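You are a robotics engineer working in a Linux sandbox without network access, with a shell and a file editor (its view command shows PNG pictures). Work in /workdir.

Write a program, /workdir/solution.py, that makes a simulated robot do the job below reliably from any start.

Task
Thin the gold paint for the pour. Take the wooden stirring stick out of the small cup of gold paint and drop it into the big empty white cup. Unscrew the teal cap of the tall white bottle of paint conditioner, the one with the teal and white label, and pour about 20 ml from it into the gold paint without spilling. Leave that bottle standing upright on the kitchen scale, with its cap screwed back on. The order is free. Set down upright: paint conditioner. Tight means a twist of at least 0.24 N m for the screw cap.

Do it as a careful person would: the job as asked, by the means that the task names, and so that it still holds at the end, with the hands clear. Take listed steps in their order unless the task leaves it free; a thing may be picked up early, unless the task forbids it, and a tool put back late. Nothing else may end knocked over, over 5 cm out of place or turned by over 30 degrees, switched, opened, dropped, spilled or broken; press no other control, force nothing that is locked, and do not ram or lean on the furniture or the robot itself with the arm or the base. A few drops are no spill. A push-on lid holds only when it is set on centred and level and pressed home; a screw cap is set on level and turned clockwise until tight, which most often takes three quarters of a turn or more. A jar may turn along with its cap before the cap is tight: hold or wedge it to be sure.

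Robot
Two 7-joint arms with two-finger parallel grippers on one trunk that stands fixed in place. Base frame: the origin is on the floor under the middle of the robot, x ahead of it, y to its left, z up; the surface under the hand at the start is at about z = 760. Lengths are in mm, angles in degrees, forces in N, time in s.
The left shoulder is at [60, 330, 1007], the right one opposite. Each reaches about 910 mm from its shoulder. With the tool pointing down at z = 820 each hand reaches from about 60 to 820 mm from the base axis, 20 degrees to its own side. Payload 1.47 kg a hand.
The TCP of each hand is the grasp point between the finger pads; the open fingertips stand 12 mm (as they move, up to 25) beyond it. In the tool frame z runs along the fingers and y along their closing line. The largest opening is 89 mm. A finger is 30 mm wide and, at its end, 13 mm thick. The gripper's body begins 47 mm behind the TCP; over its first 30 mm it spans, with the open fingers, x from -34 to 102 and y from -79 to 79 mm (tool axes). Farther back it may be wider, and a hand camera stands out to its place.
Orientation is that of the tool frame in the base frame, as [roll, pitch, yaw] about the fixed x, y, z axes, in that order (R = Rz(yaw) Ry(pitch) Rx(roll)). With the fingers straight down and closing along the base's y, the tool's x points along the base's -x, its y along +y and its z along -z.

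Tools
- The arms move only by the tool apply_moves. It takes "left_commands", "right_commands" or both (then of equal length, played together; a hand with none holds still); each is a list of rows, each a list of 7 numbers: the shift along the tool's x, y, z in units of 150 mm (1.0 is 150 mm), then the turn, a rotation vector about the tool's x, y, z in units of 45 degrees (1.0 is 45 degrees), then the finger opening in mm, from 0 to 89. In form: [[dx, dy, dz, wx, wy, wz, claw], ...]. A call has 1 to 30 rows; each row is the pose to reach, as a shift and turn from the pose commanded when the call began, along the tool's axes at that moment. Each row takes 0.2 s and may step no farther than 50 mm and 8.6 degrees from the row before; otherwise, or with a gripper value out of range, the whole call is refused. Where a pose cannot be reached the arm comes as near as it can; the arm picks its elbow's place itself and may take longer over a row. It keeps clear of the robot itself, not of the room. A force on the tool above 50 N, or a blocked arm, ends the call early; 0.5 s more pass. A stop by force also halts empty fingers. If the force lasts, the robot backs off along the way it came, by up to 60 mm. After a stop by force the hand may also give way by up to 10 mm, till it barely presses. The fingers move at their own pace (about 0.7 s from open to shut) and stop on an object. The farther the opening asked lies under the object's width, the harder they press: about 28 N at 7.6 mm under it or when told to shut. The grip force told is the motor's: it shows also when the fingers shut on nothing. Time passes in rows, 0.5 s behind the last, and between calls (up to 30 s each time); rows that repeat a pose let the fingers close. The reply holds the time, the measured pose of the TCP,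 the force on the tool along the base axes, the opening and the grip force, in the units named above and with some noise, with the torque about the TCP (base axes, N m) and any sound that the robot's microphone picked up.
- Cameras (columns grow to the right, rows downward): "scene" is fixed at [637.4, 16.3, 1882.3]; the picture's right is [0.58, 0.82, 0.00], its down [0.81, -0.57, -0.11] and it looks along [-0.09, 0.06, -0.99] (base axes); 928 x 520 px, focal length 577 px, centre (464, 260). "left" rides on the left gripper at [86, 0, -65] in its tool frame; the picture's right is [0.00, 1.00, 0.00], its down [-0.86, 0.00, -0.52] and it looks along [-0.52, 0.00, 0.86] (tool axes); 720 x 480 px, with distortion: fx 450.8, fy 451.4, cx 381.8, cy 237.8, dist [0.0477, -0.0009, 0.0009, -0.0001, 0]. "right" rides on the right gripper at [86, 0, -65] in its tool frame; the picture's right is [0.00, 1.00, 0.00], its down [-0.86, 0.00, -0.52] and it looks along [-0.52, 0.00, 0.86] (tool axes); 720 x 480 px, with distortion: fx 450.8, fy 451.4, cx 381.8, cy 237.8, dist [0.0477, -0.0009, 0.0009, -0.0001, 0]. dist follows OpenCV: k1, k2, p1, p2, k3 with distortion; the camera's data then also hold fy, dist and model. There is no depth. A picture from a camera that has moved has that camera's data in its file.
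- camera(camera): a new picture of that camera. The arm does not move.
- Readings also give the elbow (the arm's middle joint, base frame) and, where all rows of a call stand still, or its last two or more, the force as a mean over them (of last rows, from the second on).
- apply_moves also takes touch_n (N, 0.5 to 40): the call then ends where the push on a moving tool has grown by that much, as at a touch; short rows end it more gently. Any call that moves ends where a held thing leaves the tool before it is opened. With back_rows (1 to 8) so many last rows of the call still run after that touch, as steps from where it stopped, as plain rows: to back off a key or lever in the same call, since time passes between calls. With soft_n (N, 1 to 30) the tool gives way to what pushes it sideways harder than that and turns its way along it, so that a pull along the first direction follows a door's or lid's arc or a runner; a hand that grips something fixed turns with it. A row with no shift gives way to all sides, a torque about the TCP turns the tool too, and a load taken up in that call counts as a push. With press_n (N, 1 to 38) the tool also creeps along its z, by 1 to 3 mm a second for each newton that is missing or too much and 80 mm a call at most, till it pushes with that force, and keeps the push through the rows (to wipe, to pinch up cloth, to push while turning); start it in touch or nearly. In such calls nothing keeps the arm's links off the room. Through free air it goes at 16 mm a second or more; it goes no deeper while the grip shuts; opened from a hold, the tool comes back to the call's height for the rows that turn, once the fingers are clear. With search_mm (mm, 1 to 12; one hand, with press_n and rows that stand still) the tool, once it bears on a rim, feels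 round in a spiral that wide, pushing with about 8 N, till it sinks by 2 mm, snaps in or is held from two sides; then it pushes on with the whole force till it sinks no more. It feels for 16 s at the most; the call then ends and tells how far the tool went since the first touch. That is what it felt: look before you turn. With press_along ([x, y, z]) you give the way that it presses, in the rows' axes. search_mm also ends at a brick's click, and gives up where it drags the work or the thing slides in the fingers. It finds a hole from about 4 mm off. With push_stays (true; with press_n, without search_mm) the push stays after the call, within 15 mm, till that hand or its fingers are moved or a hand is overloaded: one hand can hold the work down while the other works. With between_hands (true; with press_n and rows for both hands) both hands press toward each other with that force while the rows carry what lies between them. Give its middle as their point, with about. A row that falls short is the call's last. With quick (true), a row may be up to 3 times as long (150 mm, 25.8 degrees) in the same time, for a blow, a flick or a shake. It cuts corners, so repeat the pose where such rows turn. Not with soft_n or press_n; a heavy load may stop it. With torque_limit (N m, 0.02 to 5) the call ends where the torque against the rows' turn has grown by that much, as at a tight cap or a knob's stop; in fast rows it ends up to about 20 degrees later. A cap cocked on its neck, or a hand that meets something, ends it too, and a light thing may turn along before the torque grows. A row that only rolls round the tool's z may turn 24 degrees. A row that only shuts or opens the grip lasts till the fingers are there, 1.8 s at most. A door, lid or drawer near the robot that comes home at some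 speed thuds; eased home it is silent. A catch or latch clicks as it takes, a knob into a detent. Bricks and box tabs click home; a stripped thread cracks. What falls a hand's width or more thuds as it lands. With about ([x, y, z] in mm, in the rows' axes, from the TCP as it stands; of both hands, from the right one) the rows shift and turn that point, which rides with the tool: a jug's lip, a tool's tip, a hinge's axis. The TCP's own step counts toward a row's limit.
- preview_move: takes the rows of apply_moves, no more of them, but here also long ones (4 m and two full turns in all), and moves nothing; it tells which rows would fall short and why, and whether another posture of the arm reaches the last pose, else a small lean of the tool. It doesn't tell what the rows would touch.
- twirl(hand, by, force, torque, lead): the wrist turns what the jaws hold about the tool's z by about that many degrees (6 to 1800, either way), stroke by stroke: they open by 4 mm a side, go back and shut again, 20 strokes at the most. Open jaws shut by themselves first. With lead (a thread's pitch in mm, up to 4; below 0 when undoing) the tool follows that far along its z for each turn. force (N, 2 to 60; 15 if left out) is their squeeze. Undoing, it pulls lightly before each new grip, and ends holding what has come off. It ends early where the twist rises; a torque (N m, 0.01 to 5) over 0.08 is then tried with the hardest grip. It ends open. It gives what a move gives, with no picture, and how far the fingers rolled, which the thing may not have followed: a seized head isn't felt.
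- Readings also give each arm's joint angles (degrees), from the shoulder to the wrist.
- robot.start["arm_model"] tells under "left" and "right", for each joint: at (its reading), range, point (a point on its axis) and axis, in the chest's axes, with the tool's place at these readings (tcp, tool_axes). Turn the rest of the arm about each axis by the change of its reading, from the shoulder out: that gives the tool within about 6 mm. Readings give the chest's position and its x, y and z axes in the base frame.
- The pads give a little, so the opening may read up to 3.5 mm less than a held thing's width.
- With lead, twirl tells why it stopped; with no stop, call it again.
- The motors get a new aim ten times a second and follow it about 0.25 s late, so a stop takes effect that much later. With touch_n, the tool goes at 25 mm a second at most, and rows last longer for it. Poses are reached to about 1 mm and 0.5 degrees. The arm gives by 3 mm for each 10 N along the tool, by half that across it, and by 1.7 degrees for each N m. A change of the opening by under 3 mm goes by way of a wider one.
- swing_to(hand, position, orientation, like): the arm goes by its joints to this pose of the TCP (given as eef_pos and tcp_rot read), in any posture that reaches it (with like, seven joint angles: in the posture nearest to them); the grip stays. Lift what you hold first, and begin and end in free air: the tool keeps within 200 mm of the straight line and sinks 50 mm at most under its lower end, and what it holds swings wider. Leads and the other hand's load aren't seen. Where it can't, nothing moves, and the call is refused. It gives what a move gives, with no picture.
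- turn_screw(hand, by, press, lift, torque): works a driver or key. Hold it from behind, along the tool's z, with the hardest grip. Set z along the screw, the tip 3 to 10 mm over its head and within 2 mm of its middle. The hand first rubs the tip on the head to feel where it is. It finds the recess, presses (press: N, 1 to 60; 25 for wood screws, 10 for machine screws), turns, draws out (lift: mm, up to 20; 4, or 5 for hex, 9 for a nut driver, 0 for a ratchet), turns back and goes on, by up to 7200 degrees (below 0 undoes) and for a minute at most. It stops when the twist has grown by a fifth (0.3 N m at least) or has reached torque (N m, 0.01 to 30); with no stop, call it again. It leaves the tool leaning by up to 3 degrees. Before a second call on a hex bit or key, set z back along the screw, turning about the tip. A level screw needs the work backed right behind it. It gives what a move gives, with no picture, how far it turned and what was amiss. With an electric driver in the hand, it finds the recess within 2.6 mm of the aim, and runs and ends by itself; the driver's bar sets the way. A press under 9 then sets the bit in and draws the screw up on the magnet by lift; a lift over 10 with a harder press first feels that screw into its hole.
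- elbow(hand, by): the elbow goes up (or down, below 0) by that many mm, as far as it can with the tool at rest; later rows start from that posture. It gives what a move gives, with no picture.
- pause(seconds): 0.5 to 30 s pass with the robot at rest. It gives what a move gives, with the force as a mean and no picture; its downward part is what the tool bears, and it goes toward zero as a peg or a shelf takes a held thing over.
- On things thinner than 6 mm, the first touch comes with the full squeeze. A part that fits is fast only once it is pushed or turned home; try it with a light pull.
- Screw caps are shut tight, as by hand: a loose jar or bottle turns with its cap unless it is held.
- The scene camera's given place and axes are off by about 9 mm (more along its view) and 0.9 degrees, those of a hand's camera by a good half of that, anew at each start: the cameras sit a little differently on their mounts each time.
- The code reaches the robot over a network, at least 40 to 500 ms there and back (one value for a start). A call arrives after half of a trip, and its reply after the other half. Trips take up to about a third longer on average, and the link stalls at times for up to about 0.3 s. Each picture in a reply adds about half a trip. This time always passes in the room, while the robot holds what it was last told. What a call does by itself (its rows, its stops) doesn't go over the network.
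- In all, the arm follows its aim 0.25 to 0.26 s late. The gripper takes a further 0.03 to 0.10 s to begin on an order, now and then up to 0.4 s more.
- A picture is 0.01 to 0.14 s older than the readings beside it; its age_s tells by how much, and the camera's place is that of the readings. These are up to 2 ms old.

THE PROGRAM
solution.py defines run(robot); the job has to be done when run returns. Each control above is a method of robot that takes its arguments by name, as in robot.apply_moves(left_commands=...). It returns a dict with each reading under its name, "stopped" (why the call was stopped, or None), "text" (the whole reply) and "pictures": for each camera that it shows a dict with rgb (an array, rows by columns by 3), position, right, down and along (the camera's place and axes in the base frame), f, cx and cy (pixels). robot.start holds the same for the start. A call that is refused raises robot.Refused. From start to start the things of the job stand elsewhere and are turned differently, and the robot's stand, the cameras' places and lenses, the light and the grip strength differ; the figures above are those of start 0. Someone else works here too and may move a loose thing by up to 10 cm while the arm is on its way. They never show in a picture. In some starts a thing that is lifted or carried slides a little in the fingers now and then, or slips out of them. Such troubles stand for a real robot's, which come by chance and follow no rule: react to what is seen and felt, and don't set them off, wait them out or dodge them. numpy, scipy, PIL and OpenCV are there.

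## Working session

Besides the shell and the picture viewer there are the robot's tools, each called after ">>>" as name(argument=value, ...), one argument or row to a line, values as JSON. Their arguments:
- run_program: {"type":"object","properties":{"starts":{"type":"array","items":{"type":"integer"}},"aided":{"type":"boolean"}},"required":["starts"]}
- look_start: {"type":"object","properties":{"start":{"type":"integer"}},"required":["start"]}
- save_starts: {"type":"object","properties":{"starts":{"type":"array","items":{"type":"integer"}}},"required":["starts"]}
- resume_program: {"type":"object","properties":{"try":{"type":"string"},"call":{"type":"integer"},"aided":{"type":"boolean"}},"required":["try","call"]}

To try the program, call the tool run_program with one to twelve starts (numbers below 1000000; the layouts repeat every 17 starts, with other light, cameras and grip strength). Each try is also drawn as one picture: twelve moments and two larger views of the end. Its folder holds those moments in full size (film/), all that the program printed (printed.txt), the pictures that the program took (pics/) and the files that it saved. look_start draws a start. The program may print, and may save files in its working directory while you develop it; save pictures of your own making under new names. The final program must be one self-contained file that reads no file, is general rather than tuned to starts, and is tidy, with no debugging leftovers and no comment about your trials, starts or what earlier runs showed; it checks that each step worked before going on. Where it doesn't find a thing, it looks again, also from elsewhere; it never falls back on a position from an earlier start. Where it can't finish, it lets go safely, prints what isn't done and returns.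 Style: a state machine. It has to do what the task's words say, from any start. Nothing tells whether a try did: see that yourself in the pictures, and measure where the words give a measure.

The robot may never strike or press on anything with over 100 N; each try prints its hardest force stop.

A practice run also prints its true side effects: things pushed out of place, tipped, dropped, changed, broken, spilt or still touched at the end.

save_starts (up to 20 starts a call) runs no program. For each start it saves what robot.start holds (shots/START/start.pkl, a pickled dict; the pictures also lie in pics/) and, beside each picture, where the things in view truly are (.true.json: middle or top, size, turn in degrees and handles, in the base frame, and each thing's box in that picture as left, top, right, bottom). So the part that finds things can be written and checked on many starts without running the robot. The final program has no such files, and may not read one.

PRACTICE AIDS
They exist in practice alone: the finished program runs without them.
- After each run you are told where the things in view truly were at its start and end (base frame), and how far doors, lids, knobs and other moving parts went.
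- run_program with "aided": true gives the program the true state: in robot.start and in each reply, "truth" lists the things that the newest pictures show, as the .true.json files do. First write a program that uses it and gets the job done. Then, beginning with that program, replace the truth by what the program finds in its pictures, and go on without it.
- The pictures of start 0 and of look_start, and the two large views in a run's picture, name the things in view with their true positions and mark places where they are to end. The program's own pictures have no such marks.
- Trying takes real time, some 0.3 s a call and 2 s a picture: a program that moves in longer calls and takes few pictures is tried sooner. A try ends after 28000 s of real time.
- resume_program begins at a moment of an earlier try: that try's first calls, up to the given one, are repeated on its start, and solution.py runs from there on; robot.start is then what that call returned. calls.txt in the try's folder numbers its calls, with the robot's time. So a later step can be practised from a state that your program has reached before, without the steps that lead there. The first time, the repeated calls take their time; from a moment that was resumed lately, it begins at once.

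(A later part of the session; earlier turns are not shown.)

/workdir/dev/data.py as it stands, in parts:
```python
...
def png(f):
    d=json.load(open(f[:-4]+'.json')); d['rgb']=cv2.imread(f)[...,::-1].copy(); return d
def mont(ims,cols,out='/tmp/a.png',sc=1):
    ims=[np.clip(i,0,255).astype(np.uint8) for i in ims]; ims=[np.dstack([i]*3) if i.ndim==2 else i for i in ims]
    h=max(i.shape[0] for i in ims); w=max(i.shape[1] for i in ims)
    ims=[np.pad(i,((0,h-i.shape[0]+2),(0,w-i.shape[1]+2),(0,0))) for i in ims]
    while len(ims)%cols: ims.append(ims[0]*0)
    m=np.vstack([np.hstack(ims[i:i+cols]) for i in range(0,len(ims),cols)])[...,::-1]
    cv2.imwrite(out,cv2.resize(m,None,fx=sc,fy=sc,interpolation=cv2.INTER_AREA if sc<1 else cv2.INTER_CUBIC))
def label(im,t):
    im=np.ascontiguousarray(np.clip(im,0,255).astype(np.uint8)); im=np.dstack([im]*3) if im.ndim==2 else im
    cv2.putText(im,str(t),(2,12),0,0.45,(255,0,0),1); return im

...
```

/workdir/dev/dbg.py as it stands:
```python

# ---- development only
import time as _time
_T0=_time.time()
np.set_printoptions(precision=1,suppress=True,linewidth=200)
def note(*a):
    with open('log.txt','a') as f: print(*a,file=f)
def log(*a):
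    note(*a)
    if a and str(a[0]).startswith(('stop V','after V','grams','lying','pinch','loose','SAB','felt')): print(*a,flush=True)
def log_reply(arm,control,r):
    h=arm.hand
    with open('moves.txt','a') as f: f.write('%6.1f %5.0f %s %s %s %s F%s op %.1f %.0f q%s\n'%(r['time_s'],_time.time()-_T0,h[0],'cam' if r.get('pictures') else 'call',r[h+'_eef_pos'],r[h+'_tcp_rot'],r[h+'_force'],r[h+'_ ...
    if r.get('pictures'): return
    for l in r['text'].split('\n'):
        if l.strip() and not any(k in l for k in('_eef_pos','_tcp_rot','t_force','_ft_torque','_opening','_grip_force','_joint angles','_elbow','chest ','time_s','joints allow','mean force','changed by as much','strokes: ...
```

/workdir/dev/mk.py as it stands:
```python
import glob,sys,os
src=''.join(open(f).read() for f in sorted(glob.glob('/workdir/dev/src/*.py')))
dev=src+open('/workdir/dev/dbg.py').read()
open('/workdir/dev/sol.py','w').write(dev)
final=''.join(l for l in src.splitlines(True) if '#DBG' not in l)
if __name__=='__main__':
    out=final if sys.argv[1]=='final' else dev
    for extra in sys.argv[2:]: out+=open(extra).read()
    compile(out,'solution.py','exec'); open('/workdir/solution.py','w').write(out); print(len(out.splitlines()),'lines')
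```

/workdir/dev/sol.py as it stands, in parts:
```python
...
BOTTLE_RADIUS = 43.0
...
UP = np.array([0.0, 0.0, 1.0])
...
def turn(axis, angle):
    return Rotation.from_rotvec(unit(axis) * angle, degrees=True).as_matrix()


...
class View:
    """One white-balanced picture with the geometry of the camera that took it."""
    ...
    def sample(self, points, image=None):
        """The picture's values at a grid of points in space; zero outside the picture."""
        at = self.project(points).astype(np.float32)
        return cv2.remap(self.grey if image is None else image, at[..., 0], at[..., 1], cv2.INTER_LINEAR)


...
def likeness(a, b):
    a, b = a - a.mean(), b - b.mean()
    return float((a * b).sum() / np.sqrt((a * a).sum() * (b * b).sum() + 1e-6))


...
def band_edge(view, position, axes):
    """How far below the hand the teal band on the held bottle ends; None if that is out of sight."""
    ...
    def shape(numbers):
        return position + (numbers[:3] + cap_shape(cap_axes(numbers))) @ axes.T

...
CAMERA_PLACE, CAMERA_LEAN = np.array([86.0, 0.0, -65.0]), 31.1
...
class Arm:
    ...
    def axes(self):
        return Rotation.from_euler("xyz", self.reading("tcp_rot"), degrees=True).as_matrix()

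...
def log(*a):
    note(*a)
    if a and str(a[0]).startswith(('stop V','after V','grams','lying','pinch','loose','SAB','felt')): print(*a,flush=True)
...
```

```bash
cd /workdir/dev; sed -n 1,380p src/d_job.py
```

```text
# ---------------------------------------------------------------- the job

WANTED = 20.0  # ml, and about as many grams
MENISCUS = 1.7  # ml that the paint's edge doesn't show
GRIP_HEIGHT = 128.0  # of the left hand over the bottle's foot
GRIP_DEPTH = 1.5  # of the left TCP beyond the bottle's axis
CLEARANCE = 26.0  # of the bottle over the canvas
CARRY = CANVAS + CLEARANCE + 135
PAN_AHEAD = 104.0  # from the display's middle to the pan's
TIGHT = 0.4  # N m


def level_grip(azimuth, tilt=0.0):
    """The left tool's axes on the bottle, camera down; a tilt tips the mouth to the right."""
    return turn(heading(azimuth), tilt) @ frame(heading(azimuth), -UP)


class Spout:
    """The left tool's poses that tip the bottle over a cup, clear of the canvas."""

    def __init__(self, cup, azimuth):
        self.cup, self.azimuth = cup, azimuth
        self.mouth = np.array([GRIP_HEIGHT - MOUTH_HEIGHT, 0.0, 0.0])  # in the tool's axes

    def pose(self, tilt):
        lip = level_grip(self.azimuth, 83) @ (self.mouth - [0, MOUTH_RADIUS, 0])
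        cos, sin = np.cos(np.radians(max(tilt, 18))), np.sin(np.radians(max(tilt, 18)))
        height = CANVAS + max(CLEARANCE + GRIP_HEIGHT * cos + BOTTLE_RADIUS * sin, 101.0)
        return at_height(self.cup + 3 * heading(self.azimuth + 90) - lip, height), level_grip(self.azimuth, tilt)

    def sweep(self, start, end, step):
        return [self.pose(tilt) for tilt in np.linspace(start, end, int(abs(end - start) / step) + 2)[1:]]

    def doorstep(self):
        """The pose by which the upright bottle goes round the cup."""
        position, axes = self.pose(0)
        return position - 150 * heading(self.azimuth), axes


class Job:
    """The state machine. Each state does one step, checks it and names the next state."""

    def __init__(self, robot):
        self.robot = robot
        readings = dict(robot.start)
        self.left, self.right = Arm(robot, "left", readings), Arm(robot, "right", readings)
        self.gold_cup = self.big_cup = self.scale = self.spout = None
        self.stick_foot = None  # in the right tool's axes
        self.level = None  # of the paint before any pouring
        self.full_weight = None
        self.poured = 0.0
        self.pours = 0
        self.first_drop = 79.0  # a tilt at which nothing runs yet
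        self.capped = True
        self.bottle = self.fallen = self.stood = None
        self.cap = self.cap_in_hand = self.tight_height = None
        self.todo = ["stick in the big cup", "20 ml poured", "bottle on the scale", "cap screwed on"]

    def run(self):
        state, failures = "calibrate", Counter()
        for _ in range(70):
            if state == "finished" or failures[state] >= 5:
                break
            log("==", state, self.left.readings["time_s"])  #DBG
            try:
                state = getattr(self, state)()
            except Trouble as trouble:
                print(f"{state}: {trouble}")
                failures[state] += 1
                if isinstance(trouble, Lost):
                    state = f"recover_{trouble.thing}"
        if state != "finished":
            print(f"Giving up at the step '{state}'.")
            self.let_go()
        print("Not done: " + ", ".join(self.todo) + "." if self.todo else f"Done, with {self.poured:.0f} ml poured.")

    def mark(self, item, done=True):
        self.todo = [other for other in self.todo if other != item] + ([] if done else [item])

    # ------------------------------------------------------------ looking for things

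    def scene(self):
        return View(self.robot.camera(camera="scene")["pictures"]["scene"])

    def spot(self, finder, name):
        """Roughly where a thing is: by the scene camera, past the arms if need be, or by a hand's."""
        place = finder(self.scene())
        if place is not None:
            return place
        free = [arm for arm in (self.right, self.left) if arm is self.right or arm.claw > 0 and arm.position[2] > CLEAR - 50]
        for arm in free:
            arm.park()
        place = finder(self.scene())
        for arm in free:
            for x, y in ((480, 380), (480, 80), (780, 20), (760, 330)):
                if place is None:
                    target = np.array([x, y * arm.side, TABLE])
                    arm.swing(*viewing(target, arm.outwards(target), 85, 480))
                    place = finder(arm.look())
            if place is None:
                arm.park()
        if place is None:
            raise Trouble(f"the {name} isn't to be seen")
        return place

    @property
    def pan(self):
        return on_scale(self.scale, PAN_AHEAD, 0.0)

    def look_at_scale(self):
        """Bring the right camera over the display and find the scale anew."""
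        for _ in range(3):
            if self.scale is None:
                self.scale = self.spot(find_scale, "scale")
            display = at_height(self.scale, PAN)
            pose = viewing(display, self.scale[2] - 75, 117.5, 360, 3.6)
            if apart(self.right.position, pose[0]) > 5:
                self.right.travel(*pose)
            view = self.right.look()
            found = fit_display(view, self.scale)
            self.scale = find_scale(view, display) if found is None else found
            if self.scale is not None and apart(self.scale, display) < 35:
                return view
        raise Trouble("the scale's display isn't to be seen")

    # ------------------------------------------------------------ the stick

    def calibrate(self):
        self.right.calibrate()
        self.right.park()
        self.left.calibrate()
        self.left.park()
        return "take_stick"

    def inspect_paint(self):
        """Look into the gold cup from two sides; gives the stick that leans in it, or None."""
        arm = self.right
        arm.open()
        if arm.position[2] < GOLD_RIM + 90:
            arm.move(arm.position - 45 * arm.axes[:, 2], step=15)
        arm.rise()
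        cup, views = self.spot(find_gold_cup, "gold paint"), []
        for side in (-22, 24):
            pose = arm.first_in_reach(viewing(cup + 6 * UP, arm.outwards(cup) + side, dip, 220, 4) for dip in (68, 60, 52))
            if not views:
                arm.swing(at_height(pose[0] - 60 * heading(arm.outwards(cup)), CLEAR), pose[1])
            arm.move(*pose)
            views.append(arm.look())
            before, cup = cup, find_gold_cup(views[-1], cup)
            if cup is None or apart(cup, before) > (60, 4)[len(views) - 1]:
                raise Trouble("the gold paint isn't where it was seen")
        self.gold_cup, self.level = cup, np.mean([paint_level(view, cup) for view in views])
        return find_stick(views, cup)

    def take_stick(self):
        arm = self.right
        stick = self.inspect_paint()
        log("gold", self.gold_cup, "level", self.level, "stick", getattr(find_stick, "d", None))  #DBG
        if stick is None:
            raise Trouble("the stick isn't to be seen in the gold paint")
        top, along = stick
        grasp, axes = arm.first_in_reach(self.stick_grasps(top, along))
        arm.claw = 40.0
        arm.place(grasp - 45 * axes[:, 2], axes)
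        cup = find_gold_cup(arm.look(settle=False), self.gold_cup)
        if cup is None or apart(cup, self.gold_cup) > 3:
            raise Trouble("the gold paint has been moved")
        arm.move(grasp - 12 * axes[:, 2], axes, step=12)
        if arm.move(grasp, axes, step=4, touch=3):
            raise Trouble("the fingers met something at the stick")
        self.grip_stick(top, along)
        arm.move(grasp + 40 * along, axes, step=8)
        arm.move(grasp + 60 * along + 70 * UP, axes, step=12)
        return "drop_stick"

    def grip_stick(self, top, along):
        arm = self.right
        arm.grip("stick", 1, 14)
        self.stick_foot = arm.axes.T @ (top - STICK_LENGTH * along - arm.position), arm.axes.T @ along

    def stick_grasps(self, top, along):
        """Poses that pinch the stick's top, by its edges where the arm can, else by its faces."""
        across = unit(np.cross(UP, along))
        outwards = self.right.outwards(top)
        for closing in sorted((across, np.cross(along, across)), key=lambda way: abs(way @ heading(outwards, 42))):
            for dip in (42, 36, 28):
                wish = heading(outwards, dip)
                axes = frame(wish - closing * (wish @ closing), UP)
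                axes = frame(axes[:, 2], np.cross(closing * np.sign(closing @ axes[:, 1]), axes[:, 2]))
                yield top - 20 * along - 20 * axes[:, 2], axes

    def drop_stick(self):
        arm = self.right
        arm.rise(CLEAR - 40)
        rim = self.spot(find_big_cup, "big cup")
        foot, along = self.stick_foot
        dip = np.clip(90 - np.degrees(np.arctan2(along[0], -along[2])), 30, 110)
        choices = (pointing(arm.outwards(rim) + side, dip) for side in (0, 30, 60))
        hover, axes = arm.first_in_reach((rim + 85 * UP - axes @ foot, axes) for axes in choices)
        if dip < 45:
            arm.swing(at_height(hover, CLEAR + 40), axes)
        for _ in range(4):
            arm.move(rim + 85 * UP - axes @ foot, axes, step=30)
            before, rim = rim, find_big_cup(arm.look(), rim)
            if rim is None:
                raise Trouble("the big cup isn't where it was seen")
            if apart(rim, before) < 8:
                break
        else:
            raise Trouble("the big cup doesn't stay in place")
        log("big cup", rim)  #DBG
        self.big_cup, hover = rim, arm.position
        low = rim - 75 * UP - axes @ foot
        arm.move(rim + 15 * UP - axes @ foot, axes, step=20)
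        if arm.move(at_height(low, max(low[2], BIG_RIM + 36)), axes, step=5, touch=3):
            raise Trouble("the stick met something over the big cup")
        arm.open(35)
        arm.move(hover, axes)
        view = arm.look()
        rim = find_big_cup(view, rim)
        if rim is None or not holds_stick(view, rim):
            raise Lost("stick", "doesn't show in the big cup")
        self.mark("stick in the big cup")
        return "take_bottle"

    def recover_stick(self):
        """Find out where the stick has fallen: back into the paint, into the big cup or elsewhere."""
        arm = self.right
        if self.inspect_paint() is not None:
            return "take_stick"
        arm.park()
        rim = self.spot(find_big_cup, "big cup")
        arm.swing(*viewing(rim, arm.outwards(rim), 90, 280, 5))
        view = arm.look()
        self.big_cup = find_big_cup(view, rim)
        if self.big_cup is None:
            raise Trouble("the big cup isn't where it was seen")
        if not holds_stick(view, self.big_cup):
            return "pick_up_stick"
        self.mark("stick in the big cup")
        return "take_bottle"

    def pick_up_stick(self):
        arm = self.right
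        arm.open(35)
        arm.park()
        stick = find_lying_stick(self.scene(), before=View(self.robot.start["pictures"]["scene"]))
        log("lying", stick, find_lying_stick.s)  #DBG
        for go in (arm.swing, arm.move):
            if stick is not None:
                middle = stick[0]
                go(*arm.first_in_reach(viewing(middle, arm.outwards(middle), dip, 380, 5) for dip in (90, 82, 74)))
                stick = find_lying_stick(arm.look(), middle)
                log("lying", stick, find_lying_stick.s)  #DBG
        if stick is None:
            raise Trouble("the stick isn't to be seen")
        middle, along = stick
        grasp, axes = middle + 25 * along, frame(-UP, along)
        if min(apart(grasp, self.gold_cup), apart(grasp, self.big_cup) - 20) < 55:
            raise Trouble("the stick lies too near a cup")
        arm.swing(at_height(grasp, CLEAR), axes)
        arm.move(at_height(grasp, BIG_RIM + 30), axes)
        if not arm.move(at_height(grasp, TABLE + 15), axes, step=4, touch=2):
            raise Trouble("the fingers didn't reach the stick")
        arm.move(arm.position + 1.0 * UP, axes)
        log("pinch", arm.position, arm.reading("force"))  #DBG
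        self.grip_stick(at_height(middle + STICK_LENGTH / 2 * along, arm.position[2] - 24), along)
        arm.move(arm.position + 60 * UP, step=12)
        return "drop_stick"

    # ------------------------------------------------------------ the bottle

    def take_bottle(self):
        arm = self.left
        if arm.position[2] < CLEAR - 50:
            self.withdraw_left()
        if self.scale is None:
            self.look_at_scale()
        self.right.travel(at_height(self.pan + [-60, -230, 0], CLEAR), pointing(-40, 90))
        foot = at_height(self.spot(find_cap, "bottle"), TABLE)
        azimuth = np.clip(arm.outwards(foot) - 65, -95, -50)
        ahead, axes = heading(azimuth), level_grip(azimuth)
        arm.swing(foot + (GRIP_HEIGHT + 250) * UP - 140 * ahead, axes, FROM_THE_SIDE)
        cap = find_cap(self.scene(), foot)
        if cap is not None and apart(cap, foot) > 15:
            raise Trouble("the bottle has been moved")
        arm.move(foot + GRIP_HEIGHT * UP - 140 * ahead, axes)
        self.close_in(foot, axes, by_cap=True)
        return "set_on_scale"

    def close_in(self, foot, axes, by_cap):
        """Look at the bottle from in front of it, go in and grip it."""
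        arm, ahead = self.left, axes[:, 2]
        for _ in range(6):
            view = arm.look()
            foot = find_cap_from_below(view, foot) if by_cap else foot
            foot = None if foot is None else find_bottle_sides(view, foot)
            if foot is None:
                raise Trouble("the bottle isn't where it was seen")
            offset = axes.T @ (foot + GRIP_HEIGHT * UP - arm.position)
            log("bottle", foot, offset)  #DBG
            if abs(offset[1]) < 4 and 60 < offset[2] < 80:
                break
            arm.move(foot + GRIP_HEIGHT * UP - (70 if abs(offset[1]) < 35 else 130) * ahead, axes, step=25)
        else:
            raise Trouble("the bottle doesn't stay in place")
        grasp = foot + GRIP_HEIGHT * UP + GRIP_DEPTH * ahead
        arm.move(grasp - 47 * ahead, axes, step=12)
        arm.place(grasp - 32 * ahead, axes, step=8, tolerance=0.8)
        if arm.move(grasp, axes, step=3, touch=3) and apart(arm.position, grasp) > 4:
            raise Trouble("a finger met the bottle")
        self.grip_bottle()

    def grip_bottle(self):
        self.left.grip("bottle", NARROWEST["bottle"], 87.5)
        self.stood = self.left.position, self.left.axes

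    def withdraw_left(self):
        arm = self.left
        arm.open()
        arm.move(arm.position - 24 * arm.axes[:, 2], step=6)
        arm.move(arm.position - 60 * arm.axes[:, 2], step=20)
        arm.rise(CLEAR + 50)

    def set_on_scale(self):
        arm = self.left
        height = max(arm.position[2], PAN + GRIP_HEIGHT + 30)
        if height > arm.position[2] + 5:
            arm.carry(at_height(arm.position, height), step=12)
        for _ in range(4):
            self.right.rise()
            arm.carry(at_height(self.pan, height), level_grip(arm.outwards(self.pan) - 22))
            self.look_at_scale()
            if apart(arm.position, self.pan) < 6:
                break
        else:
            raise Trouble("the scale doesn't stay in place")
        if not arm.move(at_height(arm.position, PAN + GRIP_HEIGHT - 10), step=3, touch=5):
            raise Trouble("the bottle didn't meet the scale")
        log("set down", arm.position, arm.reading("opening"))  #DBG
        arm.open()
        self.bottle = arm.position - GRIP_DEPTH * arm.axes[:, 2]
        self.mark("bottle on the scale")
        return "unscrew" if self.capped else "weigh"

    def hold_bottle(self):
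        """Take hold of the bottle that stands on the scale between the open fingers."""
        arm = self.left
        if arm.load is None:
            deeper = np.clip((self.bottle - arm.position) @ arm.axes[:, 2] + GRIP_DEPTH, 0, 10)
            grasp = at_height(arm.position + deeper * arm.axes[:, 2], PAN + GRIP_HEIGHT)
            log("hold", grasp - arm.position)  #DBG
            if np.linalg.norm(grasp - arm.position) > 2:
                arm.move(grasp, step=2, touch=3)
            self.grip_bottle()

    def recover_bottle(self):
        """The bottle has slid down between the fingers and stands under them: take it afresh."""
        arm = self.left
        if self.fallen is None:
            if angle_between(arm.axes[:, 0], -UP) > 25:
                raise Trouble("the bottle has fallen while tipped")
            on_canvas = arm.reading("opening") > 70 and arm.position[2] > CANVAS + GRIP_HEIGHT + 15
            self.fallen = at_height(arm.position, CANVAS if on_canvas else PAN), level_grip(bearing(arm.axes[:, 2]))
        foot, axes = self.fallen
        self.right.rise()
        arm.open()
        arm.rest(1.0)
        arm.move(at_height(foot - 70 * axes[:, 2], arm.position[2]), axes, step=8)
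        if arm.move(at_height(arm.position, foot[2] + GRIP_HEIGHT), axes, step=8, touch=4):
            raise Trouble("the hand met something beside the bottle")
        self.close_in(foot, axes, by_cap=False)
        self.fallen = None
        arm.carry(at_height(arm.position, CARRY), step=13)
        return "set_on_scale"

    # ------------------------------------------------------------ the cap
```

```bash
cd /workdir/dev; sed -n 381,700p src/d_job.py; cat x_head.py; cat x_sab.py; cat x_c.py; cat data.py
```

```text
    def over_cap(self, top):
        """Look down on the cap, wherever it is on the level of this top, until the hand is over it."""
        arm = self.right
        arm.open(52)
        for _ in range(4):
            axes = pointing(arm.outwards(top), 90)
            if apart(arm.position, top) > 30:
                arm.travel(top + 60 * UP, axes)
            else:
                arm.move(top + 60 * UP, axes, step=20)
            view = arm.look()
            before, top = top, find_cap(view, top, 130, top[2])
            log("cap", top, None if top is None else cap_height(view, top))  #DBG
            if top is None:
                break
            if apart(top, before) < 12:
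                return top, axes, view
        raise Lost("cap", "isn't where it was")

    def reach_cap(self, top, axes, depth):
        arm = self.right
        arm.place(top + 28 * UP, axes, step=12, tolerance=0.8)
        if arm.move(top + depth * UP, axes, step=4, touch=4):
            raise Trouble("a finger met something at the cap")

    def unscrew(self):
        arm = self.right
        top, axes, view = self.over_cap(at_height(self.left.position, PAN + CAP_TOP))
        self.bottle = top
        self.hold_bottle()
        view = arm.look(settle=False)
        top = find_cap(view, top, 20, top[2])
        if top is None:
            raise Trouble("the cap isn't on the bottle")
        self.bottle = top
        self.tight_height = self.tight_height or cap_height(view, top)
        self.reach_cap(top, axes, 3)
        self.mark("cap screwed on", False)
        if "come off" not in arm.twirl(-1080, 1.0):
            raise Trouble("the cap hasn't come off")
        arm.load, self.capped = "cap", False
        return "put_cap_down"

    def free_spot(self):
        """A place on the table to the right of the scale, away from the big cup."""
        rim = find_big_cup(self.scene(), self.big_cup)
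        self.big_cup = self.big_cup if rim is None else rim
        spots = [at_height(on_scale(self.scale, PAN_AHEAD + x, y), TABLE)
                 for x in range(-130, 111, 20) for y in range(-160, -421, -20) if x < 40 or y > -320]
        return max(spots, key=lambda spot: min(apart(spot, self.big_cup), 200) - 0.2 * apart(spot, self.pan))

    def put_cap_down(self):
        arm = self.right
        if apart(arm.position, self.pan) < 60:
            arm.move(arm.position + 30 * UP, step=8)
        spot = self.free_spot()
        axes = pointing(arm.outwards(spot), 90)
        arm.travel(spot + 50 * UP, axes)
        if not arm.move(spot + 14 * UP, axes, step=2.5, touch=3):
            raise Trouble("the cap didn't meet the table")
        log("cap down", arm.position)  #DBG
        arm.open(52)
        self.cap = spot + CAP_HEIGHT * UP
        arm.move(self.cap + 60 * UP, step=20)
        return "weigh"

    def take_cap(self):
        arm = self.right
        self.cap, axes, view = self.over_cap(self.cap)
        if shows_hollow(view, self.cap):
            raise Trouble("the cap lies upside down")
        self.reach_cap(self.cap, axes, 7.5)
        arm.grip("cap", 30, 40)
        self.cap_in_hand = arm.axes.T @ (self.cap - arm.position) * [1, 0, 1]
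        return "screw_on"

    def read_scale(self):
        readings = []
        for _ in range(4):
            grams = read_display(self.look_at_scale(), self.scale)
            if grams is not None and grams > 200:
                readings.append(grams)
                if len(readings) > 1 and abs(readings[-1] - readings[-2]) <= 1:
                    log("grams", readings)  #DBG
                    return np.mean(readings[-2:])
        raise Trouble("the scale shows no steady weight of the bottle")

    def weigh(self):
        self.left.open()
        weight = self.read_scale()
        self.full_weight = self.full_weight or weight
        self.poured = self.full_weight - weight
        if self.poured < WANTED - 3.5 and self.pours < 4:
            return "carry_to_paint"
        self.mark("20 ml poured", abs(self.poured - WANTED) <= 4)
        return "take_cap"

    def screw_on(self):
        arm = self.right
        self.hold_bottle()
        mouth = at_height(self.left.position, PAN + MOUTH_HEIGHT)
        axes = pointing(arm.outwards(mouth), 90)
        arm.travel(mouth + 70 * UP, axes)
        view = arm.look()
        mouth = find_mouth(view, mouth, UP, 15 * np.eye(3)[:2])
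        held = find_held_cap(view, arm.position, arm.axes)
        log("mouth", mouth, find_mouth.s, "held", getattr(find_held_cap, "d", None), self.cap_in_hand, self.left.position)  #DBG
        if mouth is None:
            raise Trouble("the bottle's mouth isn't to be seen")
        if held is not None and (np.any(np.abs(held[0] - self.cap_in_hand) > [3, 4, 6]) or angle_between(held[1], -UP) > 8):
            print("screw_on: the cap has slid in the fingers")
            return "put_cap_down"
        seat = at_height(mouth, PAN + CAP_TOP + THREAD_PITCH) - axes @ self.cap_in_hand
        arm.place(seat + 18 * UP, axes, step=12)
        touched = arm.move(seat - 7 * UP, axes, step=2, touch=3)
        log("touched", touched, arm.position - seat)  #DBG
        if touched and arm.position[2] > seat[2] + 4:
            arm.feel_in()
            log("felt in", arm.position - seat)  #DBG
        if not touched or arm.position[2] > seat[2] + 4:
            raise Trouble("the cap didn't go onto the neck")
        self.capped = True
        return "tighten"

    def tighten(self):
        arm = self.right
        top = at_height(self.left.position, PAN + CAP_TOP)
        if arm.load is None:
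            self.reach_cap(*self.over_cap(top)[:2], 3)
        if "torque" not in arm.twirl(720, TIGHT):
            raise Trouble("the cap isn't tight yet")
        top, _, view = self.over_cap(top)
        log("tight", cap_height(view, top), self.tight_height)  #DBG
        if cap_height(view, top) > self.tight_height + 2:
            print("tighten: the cap has jammed above its seat")
            return "unscrew"
        self.mark("cap screwed on")
        return "clear_hands"

    def recover_cap(self):
        """Find out where the cap is: on the bottle's neck or somewhere round it."""
        arm = self.right
        arm.open(52)
        top = at_height(self.left.position, PAN + CAP_TOP)
        arm.travel(top + 60 * UP, pointing(arm.outwards(top), 90))
        if find_cap(arm.look(), top, 15, top[2]) is not None:
            return "unscrew"
        arm.park()
        self.cap = self.spot(lambda view: find_cap(view, top=TABLE + CAP_HEIGHT), "cap")
        log("loose cap", self.cap)  #DBG
        return "weigh"

    # ------------------------------------------------------------ the pour

    def watch_paint(self):
        """Bring the right camera to the gold cup and find the cup anew."""
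        arm = self.right
        for _ in range(3):
            if self.gold_cup is None:
                self.gold_cup = self.spot(find_gold_cup, "gold paint")
            cup = self.gold_cup
            pose = arm.first_in_reach(viewing(cup, arm.outwards(cup) + side, 54, 215, -1) for side in (32, 22, 10))
            if apart(arm.position, pose[0]) > 5:
                arm.travel(pose[0] + 70 * UP, pose[1])
                self.gold_cup = find_gold_cup(arm.look(), cup)
                if self.gold_cup is None or apart(self.gold_cup, cup) > 12:
                    continue
                arm.move(*pose)
            self.gold_cup = find_gold_cup(arm.look(), cup)
            if self.gold_cup is not None and apart(self.gold_cup, cup) < 12:
                return self.gold_cup
        raise Trouble("the gold paint doesn't stay in place")

    def plan_spout(self, cup):
        """The way to hold the bottle that leaves the elbow and the wrist the most room."""
        def strain(spout):
            joints = self.left.linkage.solve(*spout.pose(84), (15, 65, 10, 60, 160, 40, -60))
            return np.inf if joints is None else max((joints[4] - 150) / 25, (60 - joints[3]) / 35)

        spout = min((Spout(cup, self.left.outwards(cup) + side) for side in range(-12, 9, 2)), key=strain)
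        if strain(spout) == np.inf:
            raise Trouble("the gold paint is out of the left arm's reach")
        return spout

    def carry_to_paint(self):
        arm = self.left
        self.hold_bottle()
        self.spout = self.plan_spout(self.watch_paint())
        log("spout", self.spout.cup, self.spout.azimuth)  #DBG
        self.mark("bottle on the scale", False)
        arm.carry(at_height(arm.position, CARRY), step=14)
        arm.carry(*self.spout.doorstep())
        cup = find_gold_cup(self.right.look(settle=False), self.gold_cup, 10)
        if cup is None:
            raise Trouble("the gold paint has been moved")
        arm.carry(*self.spout.pose(0))
        return "pour"

    def pour(self):
        arm, spout = self.left, self.spout
        self.pours += 1
        try:
            arm.follow(spout.sweep(0, 60, 6) + spout.sweep(60, 70, 4))
            self.aim(self.right.look(), (22, 22, 18))
            log("aim", spout.cup, spout.mouth, find_mouth.s)  #DBG
            arm.follow(spout.sweep(70, self.first_drop, 3))
            self.dose()
        except Lost:
            raise
        except Trouble as trouble:
            print(f"pour: {trouble}")
        return "stand_up"

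    def aim(self, view, spans):
        """Find the cup and the bottle's mouth, and let the spout follow; gives True if they have moved."""
        arm, spout = self.left, self.spout
        expected = arm.position + arm.axes @ spout.mouth
        ways = frame(expected - view.origin, UP).T[:len(spans)] * np.array(spans)[:, None]
        cup, mouth = find_gold_cup(view, spout.cup, 20), find_mouth(view, expected, -arm.axes[:, 0], ways, 0.6)
        if cup is None or mouth is None:
            raise Trouble("the cup and the bottle's mouth aren't both in sight")
        moved = len(spans) == 3 or max(apart(cup, spout.cup), apart(mouth, expected)) > 3
        if moved:
            spout.cup, spout.mouth = cup, arm.axes.T @ (mouth - arm.position)
        return moved

    def dose(self):
        """Tip until a thin stream runs, keep it gentle and watch the paint rise, until it is time to tip back."""
        arm, spout = self.left, self.spout
        tilt, changed, record = self.first_drop, 0.0, []
        while tilt < 92:
            view = self.right.look(settle=False)
            moved, now, step = self.aim(view, (14, 14)), arm.readings["time_s"], 0.7
            if record or stream_width(view, spout.cup) > 0.4:
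                if not record:
                    self.first_drop, changed = tilt - 0.7, now
                record.append((now, gold_volume(self.level, paint_level(view, spout.cup)) + MENISCUS))
                times, volumes = np.array([entry for entry in record if entry[0] > now - 5]).T
                rate = np.clip(np.polyfit(times - now, volumes, 1)[0], 0, 4) if len(times) > 1 else 0.0
                period = np.median(np.diff(times)) if len(times) > 1 else 1.0
                remaining = (WANTED - volumes[-1]) / max(rate, 0.7) - (0.2 + 0.6 * period)
                note("dose t %.1f tilt %.2f is %.2f V %.1f r %.1f w %.2f" % (now, tilt, angle_between(-arm.axes[:, 0], UP), volumes[-1], rate, stream_width(view, spout.cup)), spout.mouth, round(find_mouth.s, 2))  #DBG
                if remaining < 0.7 * period or now - record[0][0] > 40:
                    log("stop V %.1f r %.1f period %.1f rem %.1f after %.0f s" % (volumes[-1], rate, period, remaining, now - record[0][0]))  #DBG
                    time.sleep(float(np.clip(remaining, 0, period)))
                    return
                step = 0.0
                if now - changed > 3 and not 0.9 < rate < 2:
                    step, changed = np.clip(0.3 * (1.45 - rate), -0.4, 0.5), now
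            if step or moved:
                tilt += step
                arm.follow([spout.pose(tilt)])
            else:
                arm.rest()

    def stand_up(self):
        arm, spout = self.left, self.spout
        tilt = angle_between(-arm.axes[:, 0], UP)
        if tilt > 72:
            arm.follow(spout.sweep(tilt, 72, 5) + [spout.pose(72)] * 4)
            log("after V %.1f" % gold_volume(self.level, paint_level(self.right.look(settle=False), spout.cup)))  #DBG
        if tilt > 3:
            arm.follow(spout.sweep(min(tilt, 72), 0, 6))
        arm.carry(*spout.doorstep())
        return "set_on_scale"

    # ------------------------------------------------------------ the end

    def clear_hands(self):
        self.look_at_scale()
        if self.left.position[2] < CLEAR - 50:
            self.withdraw_left()
        self.mark("bottle on the scale", False)
        self.read_scale()
        self.mark("bottle on the scale")
        return "finished"

    def let_go(self):
        """Set down what the hands hold and take them away."""
        for step in (self.empty_right, self.empty_left):
            try:
                step()
            except Trouble as trouble:
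                print(f"let_go: {trouble}")

    def empty_right(self):
        arm = self.right
        if arm.load == "cap":
            self.put_cap_down()
        elif arm.load:
            arm.move(at_height(arm.position, TABLE + 25), step=4, touch=2)
        arm.open(52)
        arm.park()

    def empty_left(self):
        arm = self.left
        if arm.load and apart(arm.position, self.stood[0]) > 5:
            if self.spout and apart(arm.position, self.spout.cup) < 150:
                self.stand_up()
            arm.carry(at_height(self.stood[0], CARRY), self.stood[1])
        if arm.load:
            arm.move(self.stood[0] - 10 * UP, step=3, touch=5)
        if arm.position[2] < CLEAR - 50:
            self.withdraw_left()


def run(robot):
    with warnings.catch_warnings():
        warnings.simplefilter("ignore")
        Job(robot).run()

import pickle as _p, base64 as _b
def resumed(robot,mounts):
    extra=_p.loads(_b.b64decode(EXTRA))
    for k,v in extra.items():
        if k not in robot.start: robot.start[k]=v; print('added',k)
    job=Job(robot); job.right.mount,job.left.mount=map(np.array,mounts)
    return job
EXTRA=b'gASVWwcAAAAAAAB9lCiMCWFybV9tb2RlbJR9lCiMBGxlZnSUfZQojAJhdJRdlChHQFFKPXCj1wpHwD9j1wo9cKRHwDuj1wo9cKRHQFx3rhR64UhHwCwKPXCj1wpHQFeYUeuFHrhHwGEA9cKPXClljAVyYW5nZZRdlChdlChHwGXgAAAAAABHQGXgAAAAAABlXZQoR8BdAAAAAAAAR0BdgAAAAAAAZV2UKEfAZeAAAAAAAEdAZeAAAAAAAGVdlChHwAgAAAAAAABHQGagAAAAAABlXZQoR8Bl4AAAAAAAR0Bl4AAAAAAAZV2UKEfAV8AAAAAAAEdAZkAAAAAAAGVdlChHwGXgAAAAAABHQGXgAAAAAABlZYwFcG9pbnSUXZQoXZQoR0BOAAAAAAAAR0B0oAAAAAAARwAAAAAAAAAAZV2UKEdATgAAAAAAAEdAdKAAAAAAAEcAAAAAAAAAAGVdlChHQBbMzMzMzM1HQH2JmZmZmZpHQG9DMzMzMzNlXZQoR0BFTMzMzMzNR0B7wzMzMzMzR0BxJMzMzMzNZV2UKEdAcpMzMzMzM0dAbBAAAAAAAEdAd3gAAAAAAGVdlChHQHKTMzMzMzNHQGwQAAAAAABHQHd4AAAAAABlXZQoR0B1/mZmZmZmR0BleZmZmZmaR0BxaAAAAAAAZWWMBGF4aXOUXZQoXZQoRwAAAAAAAAAARwAAAAAAAAAAR7/wAAAAAAAAZV2UKEc/7eg+QlruY0c/1sVtXPqs2kcAAAAAAAAAAGVdlChHP8e36Q/5ckdHv98mF8G9pRJHv+tRgqmTC+FlXZQoRz/l++dsi0OWRz/l7fpD/lySR7/O7L+xW1c/ZV2UKEe/5vXCj1wo9kc/5igkC3gDR0e/s47zTWoWHmVdlChHP+Y4hllK9PFHP+cG9pRGc4JHAAAAAAAAAABlXZQoRwAAAAAAAAAARwAAAAAAAAAARz/wAAAAAAAAZWWMBnNsaWRlc5RdlCiJiYmJiYmJZYwDdGNwlF2UKEdAdf5mZmZmZkdAZXmZmZmZmkdAYBZmZmZmZmWMCXRvb2xfYXhlc5RdlChdlChHv/AAAAAAAABHPxo24uscQy1HAAAAAAAAAABlXZQoRz8aNuLrHEMtRz/wAAAAAAAARwAAAAAAAAAAZV2UKEcAAAAAAAAAAEcAAAAAAAAAAEe/8AAAAAAAAGVldYwFcmlnaHSUfZQoaAVdlChHQEe0euFHrhRHwC1Hr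hR64UhHwCJcKPXCj1xHQFpXrhR64UhHwAJ64UeuFHtHQFZFwo9cKPZHwGGtwo9cKPZlaAddlChdlChHwGXgAAAAAABHQGXgAAAAAABlXZQoR8BdAAAAAAAAR0BdgAAAAAAAZV2UKEfAZeAAAAAAAEdAZeAAAAAAAGVdlChHwAgAAAAAAABHQGagAAAAAABlXZQoR8Bl4AAAAAAAR0Bl4AAAAAAAZV2UKEfAV8AAAAAAAEdAZkAAAAAAAGVdlChHwGXgAAAAAABHQGXgAAAAAABlZWgQXZQoXZQoR0BOAAAAAAAAR8B0oAAAAAAARwAAAAAAAAAAZV2UKEdATgAAAAAAAEfAdKAAAAAAAEcAAAAAAAAAAGVdlChHQCPMzMzMzM1HwHgIAAAAAABHQHG4AAAAAABlXZQoR0BJAAAAAAAAR8B2FMzMzMzNR0ByiZmZmZmaZV2UKEdAdAszMzMzM0fAYbAAAAAAAEdAdwmZmZmZmmVdlChHQHQLMzMzMzNHwGGwAAAAAABHQHcJmZmZmZplXZQoR0B3wZmZmZmaR8BXhmZmZmZmR0Bw+ZmZmZmaZWVoGV2UKF2UKEcAAAAAAAAAAEcAAAAAAAAAAEc/8AAAAAAAAGVdlChHv+eO801qFh5HP+WoWHk92X9HAAAAAAAAAABlXZQoR7/F5prULDyfR7/H0h/y5I6KRz/u9cKPXCj2ZV2UKEe/4+nhsImgJ0c/6QSBbwBo3Ec/pKIznA6+4GVdlChHP+kFUyYXwb5HP+PxQSBbwBpHv5BIFvAGjbllXZQoR7/j8hLXcxj8Rz/pBiTdLxqgRwAAAAAAAAAAZV2UKEe/Gjbi6xxDLUcAAAAAAAAAAEe/8AAAAAAAAGVlaCJdlCiJiYmJiYmJZWgkXZQoR0B3wZmZmZmaR8BXjMzMzMzNR0BeczMzMzMzZWgmXZQoXZQoR7/wAAAAAAAARz8qNuLrHEMtRz8aNuLrHEMtZV2UKEc/Kjbi6xxDLUc/8AAAAAAAAEcAAAAAAAAAAGVdlChHvxo24uscQy1HAAAAAAAAAABHv/AAAAAAAABlZXV1jA5jaGVzdCBwb3NpdGlvbpRdlChHAAAAAAAAAABHgAAAAAAAAABHQI94AAAAAABljApjaGVzdCBheGVzlF2UKF2UKEc/8AAAAAAAAEe/Kjbi6xxDLUcAAAAAAAAAAGVdlChHPyo24uscQy1HP/AAAAAAAABHAAAAAAAAAABlXZQoRwAAAAAAAAAARwAAAAAAAAAARz/wAAAAAAAAZWV1Lg=='

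KEYS={351.9:100,331.2:101,353.2:102,311.5:103,341.4:104,341.7:105,339.4:106,344.9:107,337.0:108,345.3:109,329.6:110,301.9:111,323.7:112,336.8:113,340.3:114,359.4:115}
def let_slip(arm,secs=1.0):
    load=arm.load; log('SAB drop',load,arm.position)
    arm.open(89 if load=='bottle' else 50); arm.rest(secs); arm.claw=0.0; arm.follow([(arm.position,arm.axes)]*2); arm.load=load
def hook(cls,name,cond,act):
    old=getattr(cls,name); st={'done':False}
    def new(self,*a,**k):
        if not st['done'] and cond(self,*a,**k):
            st['done']=True; act(self,*a,**k)
        return old(self,*a,**k)
    setattr(cls,name,new)
def part(share):
    def act(arm,position,*a,**k):
        p=arm.position+(np.array(position)-arm.position)*share
        (Arm.carry if arm.load=='bottle' else Arm.move)(arm,p); let_slip(arm)
    return act
def run(robot):
    global WANTED
    k=KEYS.get(round(robot.start['left_eef_pos'][0],1)); job=Job(robot); print('case',k)
    far=lambda a,p,d=100: apart(a.position,p)>d
    if k==100: hook(Arm,'move',lambda a,*r,**kw:a.load=='stick',part(0.4))
    if k==101: hook(Arm,'move',lambda a,p,*r,**kw:a.load=='stick' and far(a,p),part(0.1))
    if k in(102,112): hook(Arm,'move',lambda a,p,*r,**kw:a.load=='stick' and far(a,p),part(0.45))
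    if k in(103,113): hook(Arm,'move',lambda a,p,*r,**kw:a.load=='stick' and far(a,p),part(0.7))
    if k==104: hook(Arm,'carry',lambda a,p,*r,**kw:far(a,p,60),part(0.1))
    if k==105: hook(Arm,'carry',lambda a,p,*r,**kw:not job.capped and far(a,p) and a.position[0]>660,part(0.5))
    if k==106: hook(Arm,'carry',lambda a,p,*r,**kw:not job.capped,part(0.3))
    if k==107: hook(Arm,'move',lambda a,p,*r,**kw:a.load=='cap',part(0.5))
    if k==108: hook(Arm,'move',lambda a,p,*r,**kw:a.load=='cap' and far(a,p),part(0.6))
    if k==109: hook(Arm,'move',lambda a,p,*r,**kw:a.load=='cap' and job.pours and far(a,p),part(0.5))
    if k==110:
        old=Job.dose
        def dose(self):
            global WANTED
            WANTED=12.0 if self.pours==1 else 20.0
            old(self); WANTED=20.0
        Job.dose=dose
    if k==111:
        def fail(self): raise Trouble('forced')
        Job.pour=fail
    with warnings.catch_warnings():
        warnings.simplefilter("ignore")
        job.run()
def run(robot):
    job=resumed(robot,([0.816, 2.948, -3.502, -0.41, 0.399, -0.061],[3.456, -1.774, 3.265, 0.188, -0.385, -0.381]))
    arm=job.right; arm.claw=35.0; middle=at_height(arm.position,PAN)
    for k,(w,opt) in enumerate([(30,dict(press_n=5)),(30,{}),(30,dict(press_n=10)),(22,dict(press_n=3)),(30,dict(press_n=5))]):
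        arm.open(w); arm.travel(*viewing(middle,arm.outwards(middle),90,380,5))
        middle,along=find_lying_stick(arm.look(),middle); grasp,axes=middle+25*along,frame(-UP,along)
        arm.travel(at_height(grasp,TABLE+60),axes); arm.look()
        arm.move(at_height(grasp,TABLE+15),axes,step=4,touch=2)
        try: arm.grip('stick',1,14,**opt)
        except Trouble as t: print(t)
        print(k,grasp,arm.position,arm.reading('force'),arm.reading('opening')); arm.load=None
        arm.move(arm.position+25*UP,step=8); print('   lifted',arm.reading('opening')); arm.look(); arm.move(arm.position-23*UP,step=8)
import pickle,json,glob,numpy as np,cv2,sys,os,time
np.set_printoptions(precision=1,suppress=True,linewidth=200)
STARTS=sorted(int(os.path.basename(p)) for p in glob.glob('/workdir/shots/*'))
def shot(k):
    s=pickle.load(open(f'/workdir/shots/{k}/start.pkl','rb')); T={}
    for c in('scene','left','right'):
        d=json.load(open(f'/workdir/shots/{k}/pics/000_{c}.true.json'))
        for x in (d['things'] if isinstance(d,dict) else d): T[x['name']]=np.array(x.get('centre',x.get('top')))
    T['screw cap']=T['paint conditioner bottle']+[0,0,104]
    return s,T
def pk(f): return pickle.load(open(f,'rb'))
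MOUNTS=pk('/workdir/dev/mounts.pkl')
def png(f):
    d=json.load(open(f[:-4]+'.json')); d['rgb']=cv2.imread(f)[...,::-1].copy(); return d
def mont(ims,cols,out='/tmp/a.png',sc=1):
    ims=[np.clip(i,0,255).astype(np.uint8) for i in ims]; ims=[np.dstack([i]*3) if i.ndim==2 else i for i in ims]
    h=max(i.shape[0] for i in ims); w=max(i.shape[1] for i in ims)
    ims=[np.pad(i,((0,h-i.shape[0]+2),(0,w-i.shape[1]+2),(0,0))) for i in ims]
    while len(ims)%cols: ims.append(ims[0]*0)
    m=np.vstack([np.hstack(ims[i:i+cols]) for i in range(0,len(ims),cols)])[...,::-1]
    cv2.imwrite(out,cv2.resize(m,None,fx=sc,fy=sc,interpolation=cv2.INTER_AREA if sc<1 else cv2.INTER_CUBIC))
def label(im,t):
    im=np.ascontiguousarray(np.clip(im,0,255).astype(np.uint8)); im=np.dstack([im]*3) if im.ndim==2 else im
    cv2.putText(im,str(t),(2,12),0,0.45,(255,0,0),1); return im

def truth(p,n):
    x=p['truth'][n]; return np.array(x.get('centre',x.get('top')))

import re
def logf(t):
    d=f'/workdir/runs/{t}'
    return d+'/log.txt' if os.path.exists(d+'/log.txt') else d+'/printed.txt'
def pics(t):
    """(time, state, file) for each picture of a try"""
    d=f'/workdir/runs/{t}'
    times=[float(l.split()[1]) for l in open(d+'/calls.txt') if l.split()[3]=='camera']
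    fs=[f for f in sorted(glob.glob(d+'/pics/*.png'),key=lambda f:int(os.path.basename(f).split('_')[0])) if not os.path.basename(f).startswith('000')]
    st=[(float(l.split()[2]),l.split()[1]) for l in open(logf(t)) if l.startswith('== ')]
    out=[]
    for tm,f in zip(times,fs):
        s=[n for a,n in st if a<tm-0.45] or ['?']
        out.append((tm,s[-1],f))
    return out
def mounts(t):
    return {l.split()[1]:np.array(json.loads(l[l.index('['):])) for l in open(logf(t)) if l.startswith('mount')}
def pose_at(t,tm,hand):
    from scipy.spatial.transform import Rotation
    best=None
    for l in open(f'/workdir/runs/{t}/moves.txt'):
        w=l.split()
        if float(w[0])<=tm and w[2]==hand[0]: best=l
    a=re.findall(r'\[[^\]]*\]',best)
    return np.array(json.loads(a[0])),Rotation.from_euler('xyz',json.loads(a[1]),degrees=True).as_matrix()
```

```bash
cd /workdir/dev; ls ../runs | tail -30; ls ../runs/017_start32 ../runs/017_start32/pics; cat ../runs/017_start32/printed.txt | head -40; cat > t20.py <<'E'
import mk
from sol import *
from data import *
fs=sorted(glob.glob('/workdir/runs/017_start32/pics/*left.png'))
m=np.array([3.026,-1.574,-0.636,0.051,0.407,0.002])
ims=[]
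for f in fs:
    p=png(f); v=View(p,m)
    # tool pose from camera
    C=np.column_stack([p['right'],p['down'],p['along']])
    Ct=np.column_stack([[0,1,0],[-np.cos(np.radians(31.1)),0,-np.sin(np.radians(31.1))],[-np.sin(np.radians(31.1)),0,np.cos(np.radians(31.1))]])
    R=C@Ct.T; pos=np.array(p['position'])-R@CAMERA_PLACE
    e=band_edge(v,pos,R); print(f[-14:],pos,e)
    ims.append(label(cv2.resize(p['rgb'],None,fx=.5,fy=.5),e))
mont(ims[-12:],4)
E
python3 t20.py
```

```text
011_start2
012_start17
012_start21
012_start22
012_start23
012_start24
012_start25
012_start26
012_start27
012_start28
012_start29
012_start32
012_start33
013_start32
014_start32
015_start100
015_start101
015_start102
015_start103
015_start104
015_start105
015_start106
015_start107
015_start108
015_start109
015_start110
015_start111
016_start108
017_start32
018_start102
../runs/017_start32:
calls.txt
film
film.png
moves.txt
pics
printed.txt
solution.py

../runs/017_start32/pics:
144_left.json
144_left.png
148_left.json
148_left.png
152_left.json
152_left.png
157_left.json
157_left.png
185_left.json
185_left.png
189_left.json
189_left.png
193_left.json
193_left.png
198_left.json
198_left.png
226_left.json
226_left.png
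230_left.json
230_left.png
234_left.json
234_left.png
238_left.json
238_left.png
0 [538.6  19.1 906.1] 84.9
8 [538.4  19.4 914.2] 84.9
18 [538.5  19.5 923.4] 84.7
32 [538.6  19.2 937.6] 84.8
0 [538.9  19.7 906. ] 85.0
8 [538.7  19.7 914.4] 84.9
18 [538.8  19.9 923.4] 84.6
32 [538.6  19.7 938.5] 85.1
0 [539.1  19.9 906.1] 82.6
8 [539.   19.4 912.8] 83.0
18 [538.8  19.6 924. ] 82.1
32 [539.1  19.7 938.7] 82.4
Traceback (most recent call last):
  File "solution.py", line 1546, in run
    L.move(p,turn(UP,-15)@base,step_turn=4); L.grip('b',70,89); L.load=None; L.move(p+6*UP,step=3); L.move(p+6*UP,turn(UP,15)@base,step_turn=4); L.move(p,step=3); L.open()
                                             ~~~~~~^^^^^^^^^^^
  File "solution.py", line 787, in grip
    raise Trouble(f"the fingers didn't close on the {thing}")
<run_path>.Trouble: the fingers didn't close on the b
s/144_left.png [538.9  19.6 905.7] 67.5
s/148_left.png [539.1  19.5 913.7] 75.5
s/152_left.png [538.7  19.6 923. ] None
s/157_left.png [539.   19.3 937.2] None
s/185_left.png [539.   19.9 905.5] 76.0
s/189_left.png [539.1  19.6 913.9] 82.5
s/193_left.png [538.9  19.9 922.9] None
s/198_left.png [539.   19.8 938. ] None
s/226_left.png [539.4  20.1 905.8] 79.75
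s/230_left.png [539.3  19.3 912.5] None
s/234_left.png [539.3  19.7 923.7] None
s/238_left.png [539.2  19.6 938.4] None
```

```bash
echo
```

```text
(no output)
```

View /tmp/a.png

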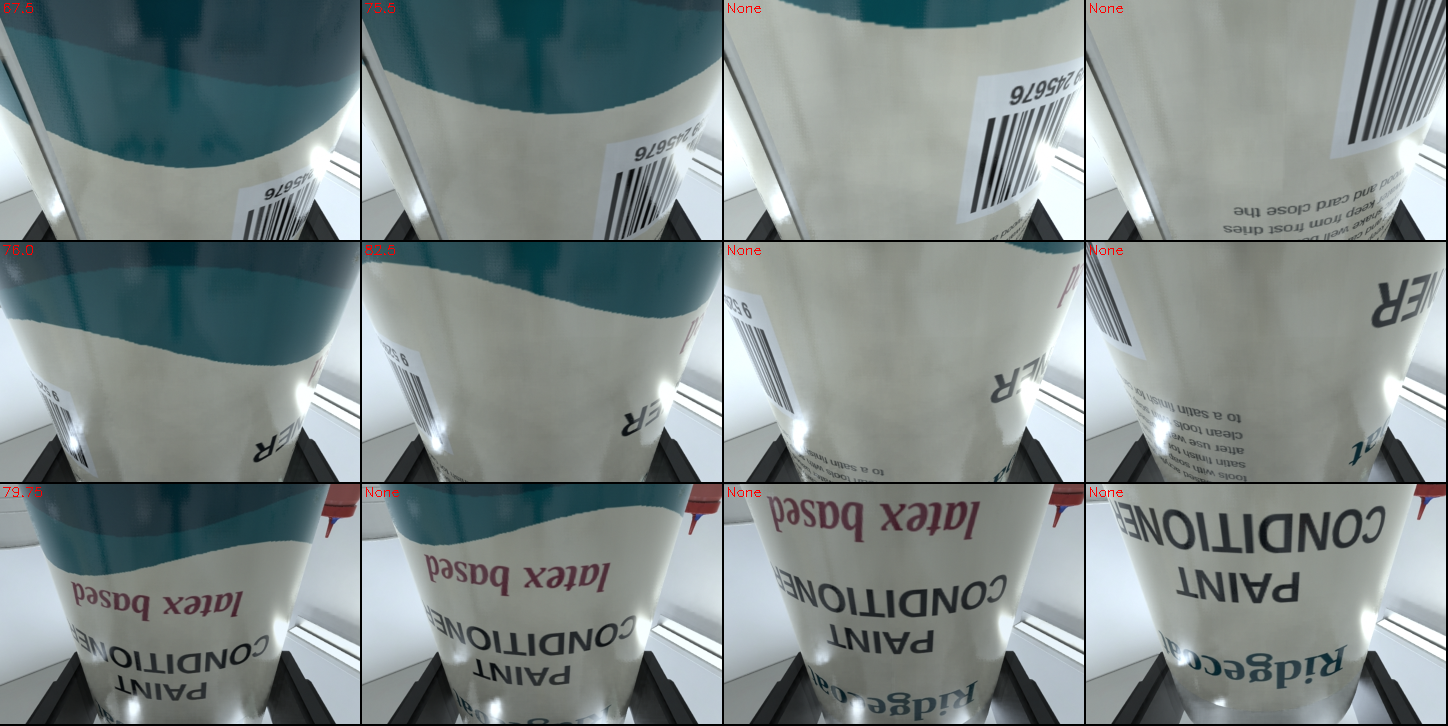

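```bash
cd /workdir/dev; cat > t21.py <<'E'
import mk
from sol import *
from data import *
fs=sorted(glob.glob('/workdir/runs/017_start32/pics/*left.png'))
m=np.array([3.026,-1.574,-0.636,0.051,0.407,0.002])
def unrolled_label(view, position, axes):
    ways = np.array([axes @ turn([1, 0, 0], side) @ -UP for side in np.arange(-44, 44.1, 0.67)])
    wall = position + ways * BOTTLE_RADIUS + np.arange(10, 83, 0.5)[:, None, None] * axes[:, 0]
    red = view.sample(wall, cv2.GaussianBlur(view.rgb[..., 0], (0, 0), 1.2))
    return cv2.GaussianBlur(np.log(np.clip(red,40,190)), (0, 0), 1.5)
def slide(before,now):
    a,b=(np.tanh(np.diff(x,axis=0)/0.04) for x in (before,now))
    sc=np.array([max(likeness(a[:len(a)-k,4:-4],b[k:,4+s:b.shape[1]-4+s]) for s in range(-4,5)) for k in range(100)])
    return sc
ims=[];L=[]
for f in fs:
    p=png(f); v=View(p,m)
    C=np.column_stack([p['right'],p['down'],p['along']])
    Ct=np.column_stack([[0,1,0],[-np.cos(np.radians(31.1)),0,-np.sin(np.radians(31.1))],[-np.sin(np.radians(31.1)),0,np.cos(np.radians(31.1))]])
    R=C@Ct.T; pos=np.array(p['position'])-R@CAMERA_PLACE
    l=unrolled_label(v,pos,R); L.append((l,pos)); ims.append(np.exp(l))
for g in range(3):
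    for k in range(4):
        sc=slide(L[4*g][0],L[4*g+k][0]); b=np.argmax(sc); o=sc.copy(); o[max(0,b-6):b+7]=0
        print(g,'true %.1f'%(L[4*g+k][1][2]-L[4*g][1][2]),'got',b/2,'%.2f second %.2f at %.1f'%(sc[b],o.max(),np.argmax(o)/2))
mont(ims,4,sc=2)
E
python3 t21.py
```

```text
0 true 0.0 got 0.0 1.00 second 0.27 at 3.5
0 true 8.0 got 0.0 0.60 second 0.37 at 8.0
0 true 17.3 got 0.0 0.63 second 0.23 at 3.5
0 true 31.5 got 0.0 0.69 second 0.28 at 3.5
1 true 0.0 got 0.0 1.00 second 0.26 at 3.5
1 true 8.4 got 0.0 0.70 second 0.33 at 3.5
1 true 17.4 got 0.0 0.65 second 0.28 at 3.5
1 true 32.5 got 0.0 0.64 second 0.22 at 3.5
2 true 0.0 got 0.0 1.00 second 0.13 at 15.5
2 true 6.7 got 2.5 0.51 second 0.09 at 18.0
2 true 17.9 got 0.0 0.59 second 0.18 at 9.0
2 true 32.6 got 0.5 0.59 second 0.21 at 16.5
```

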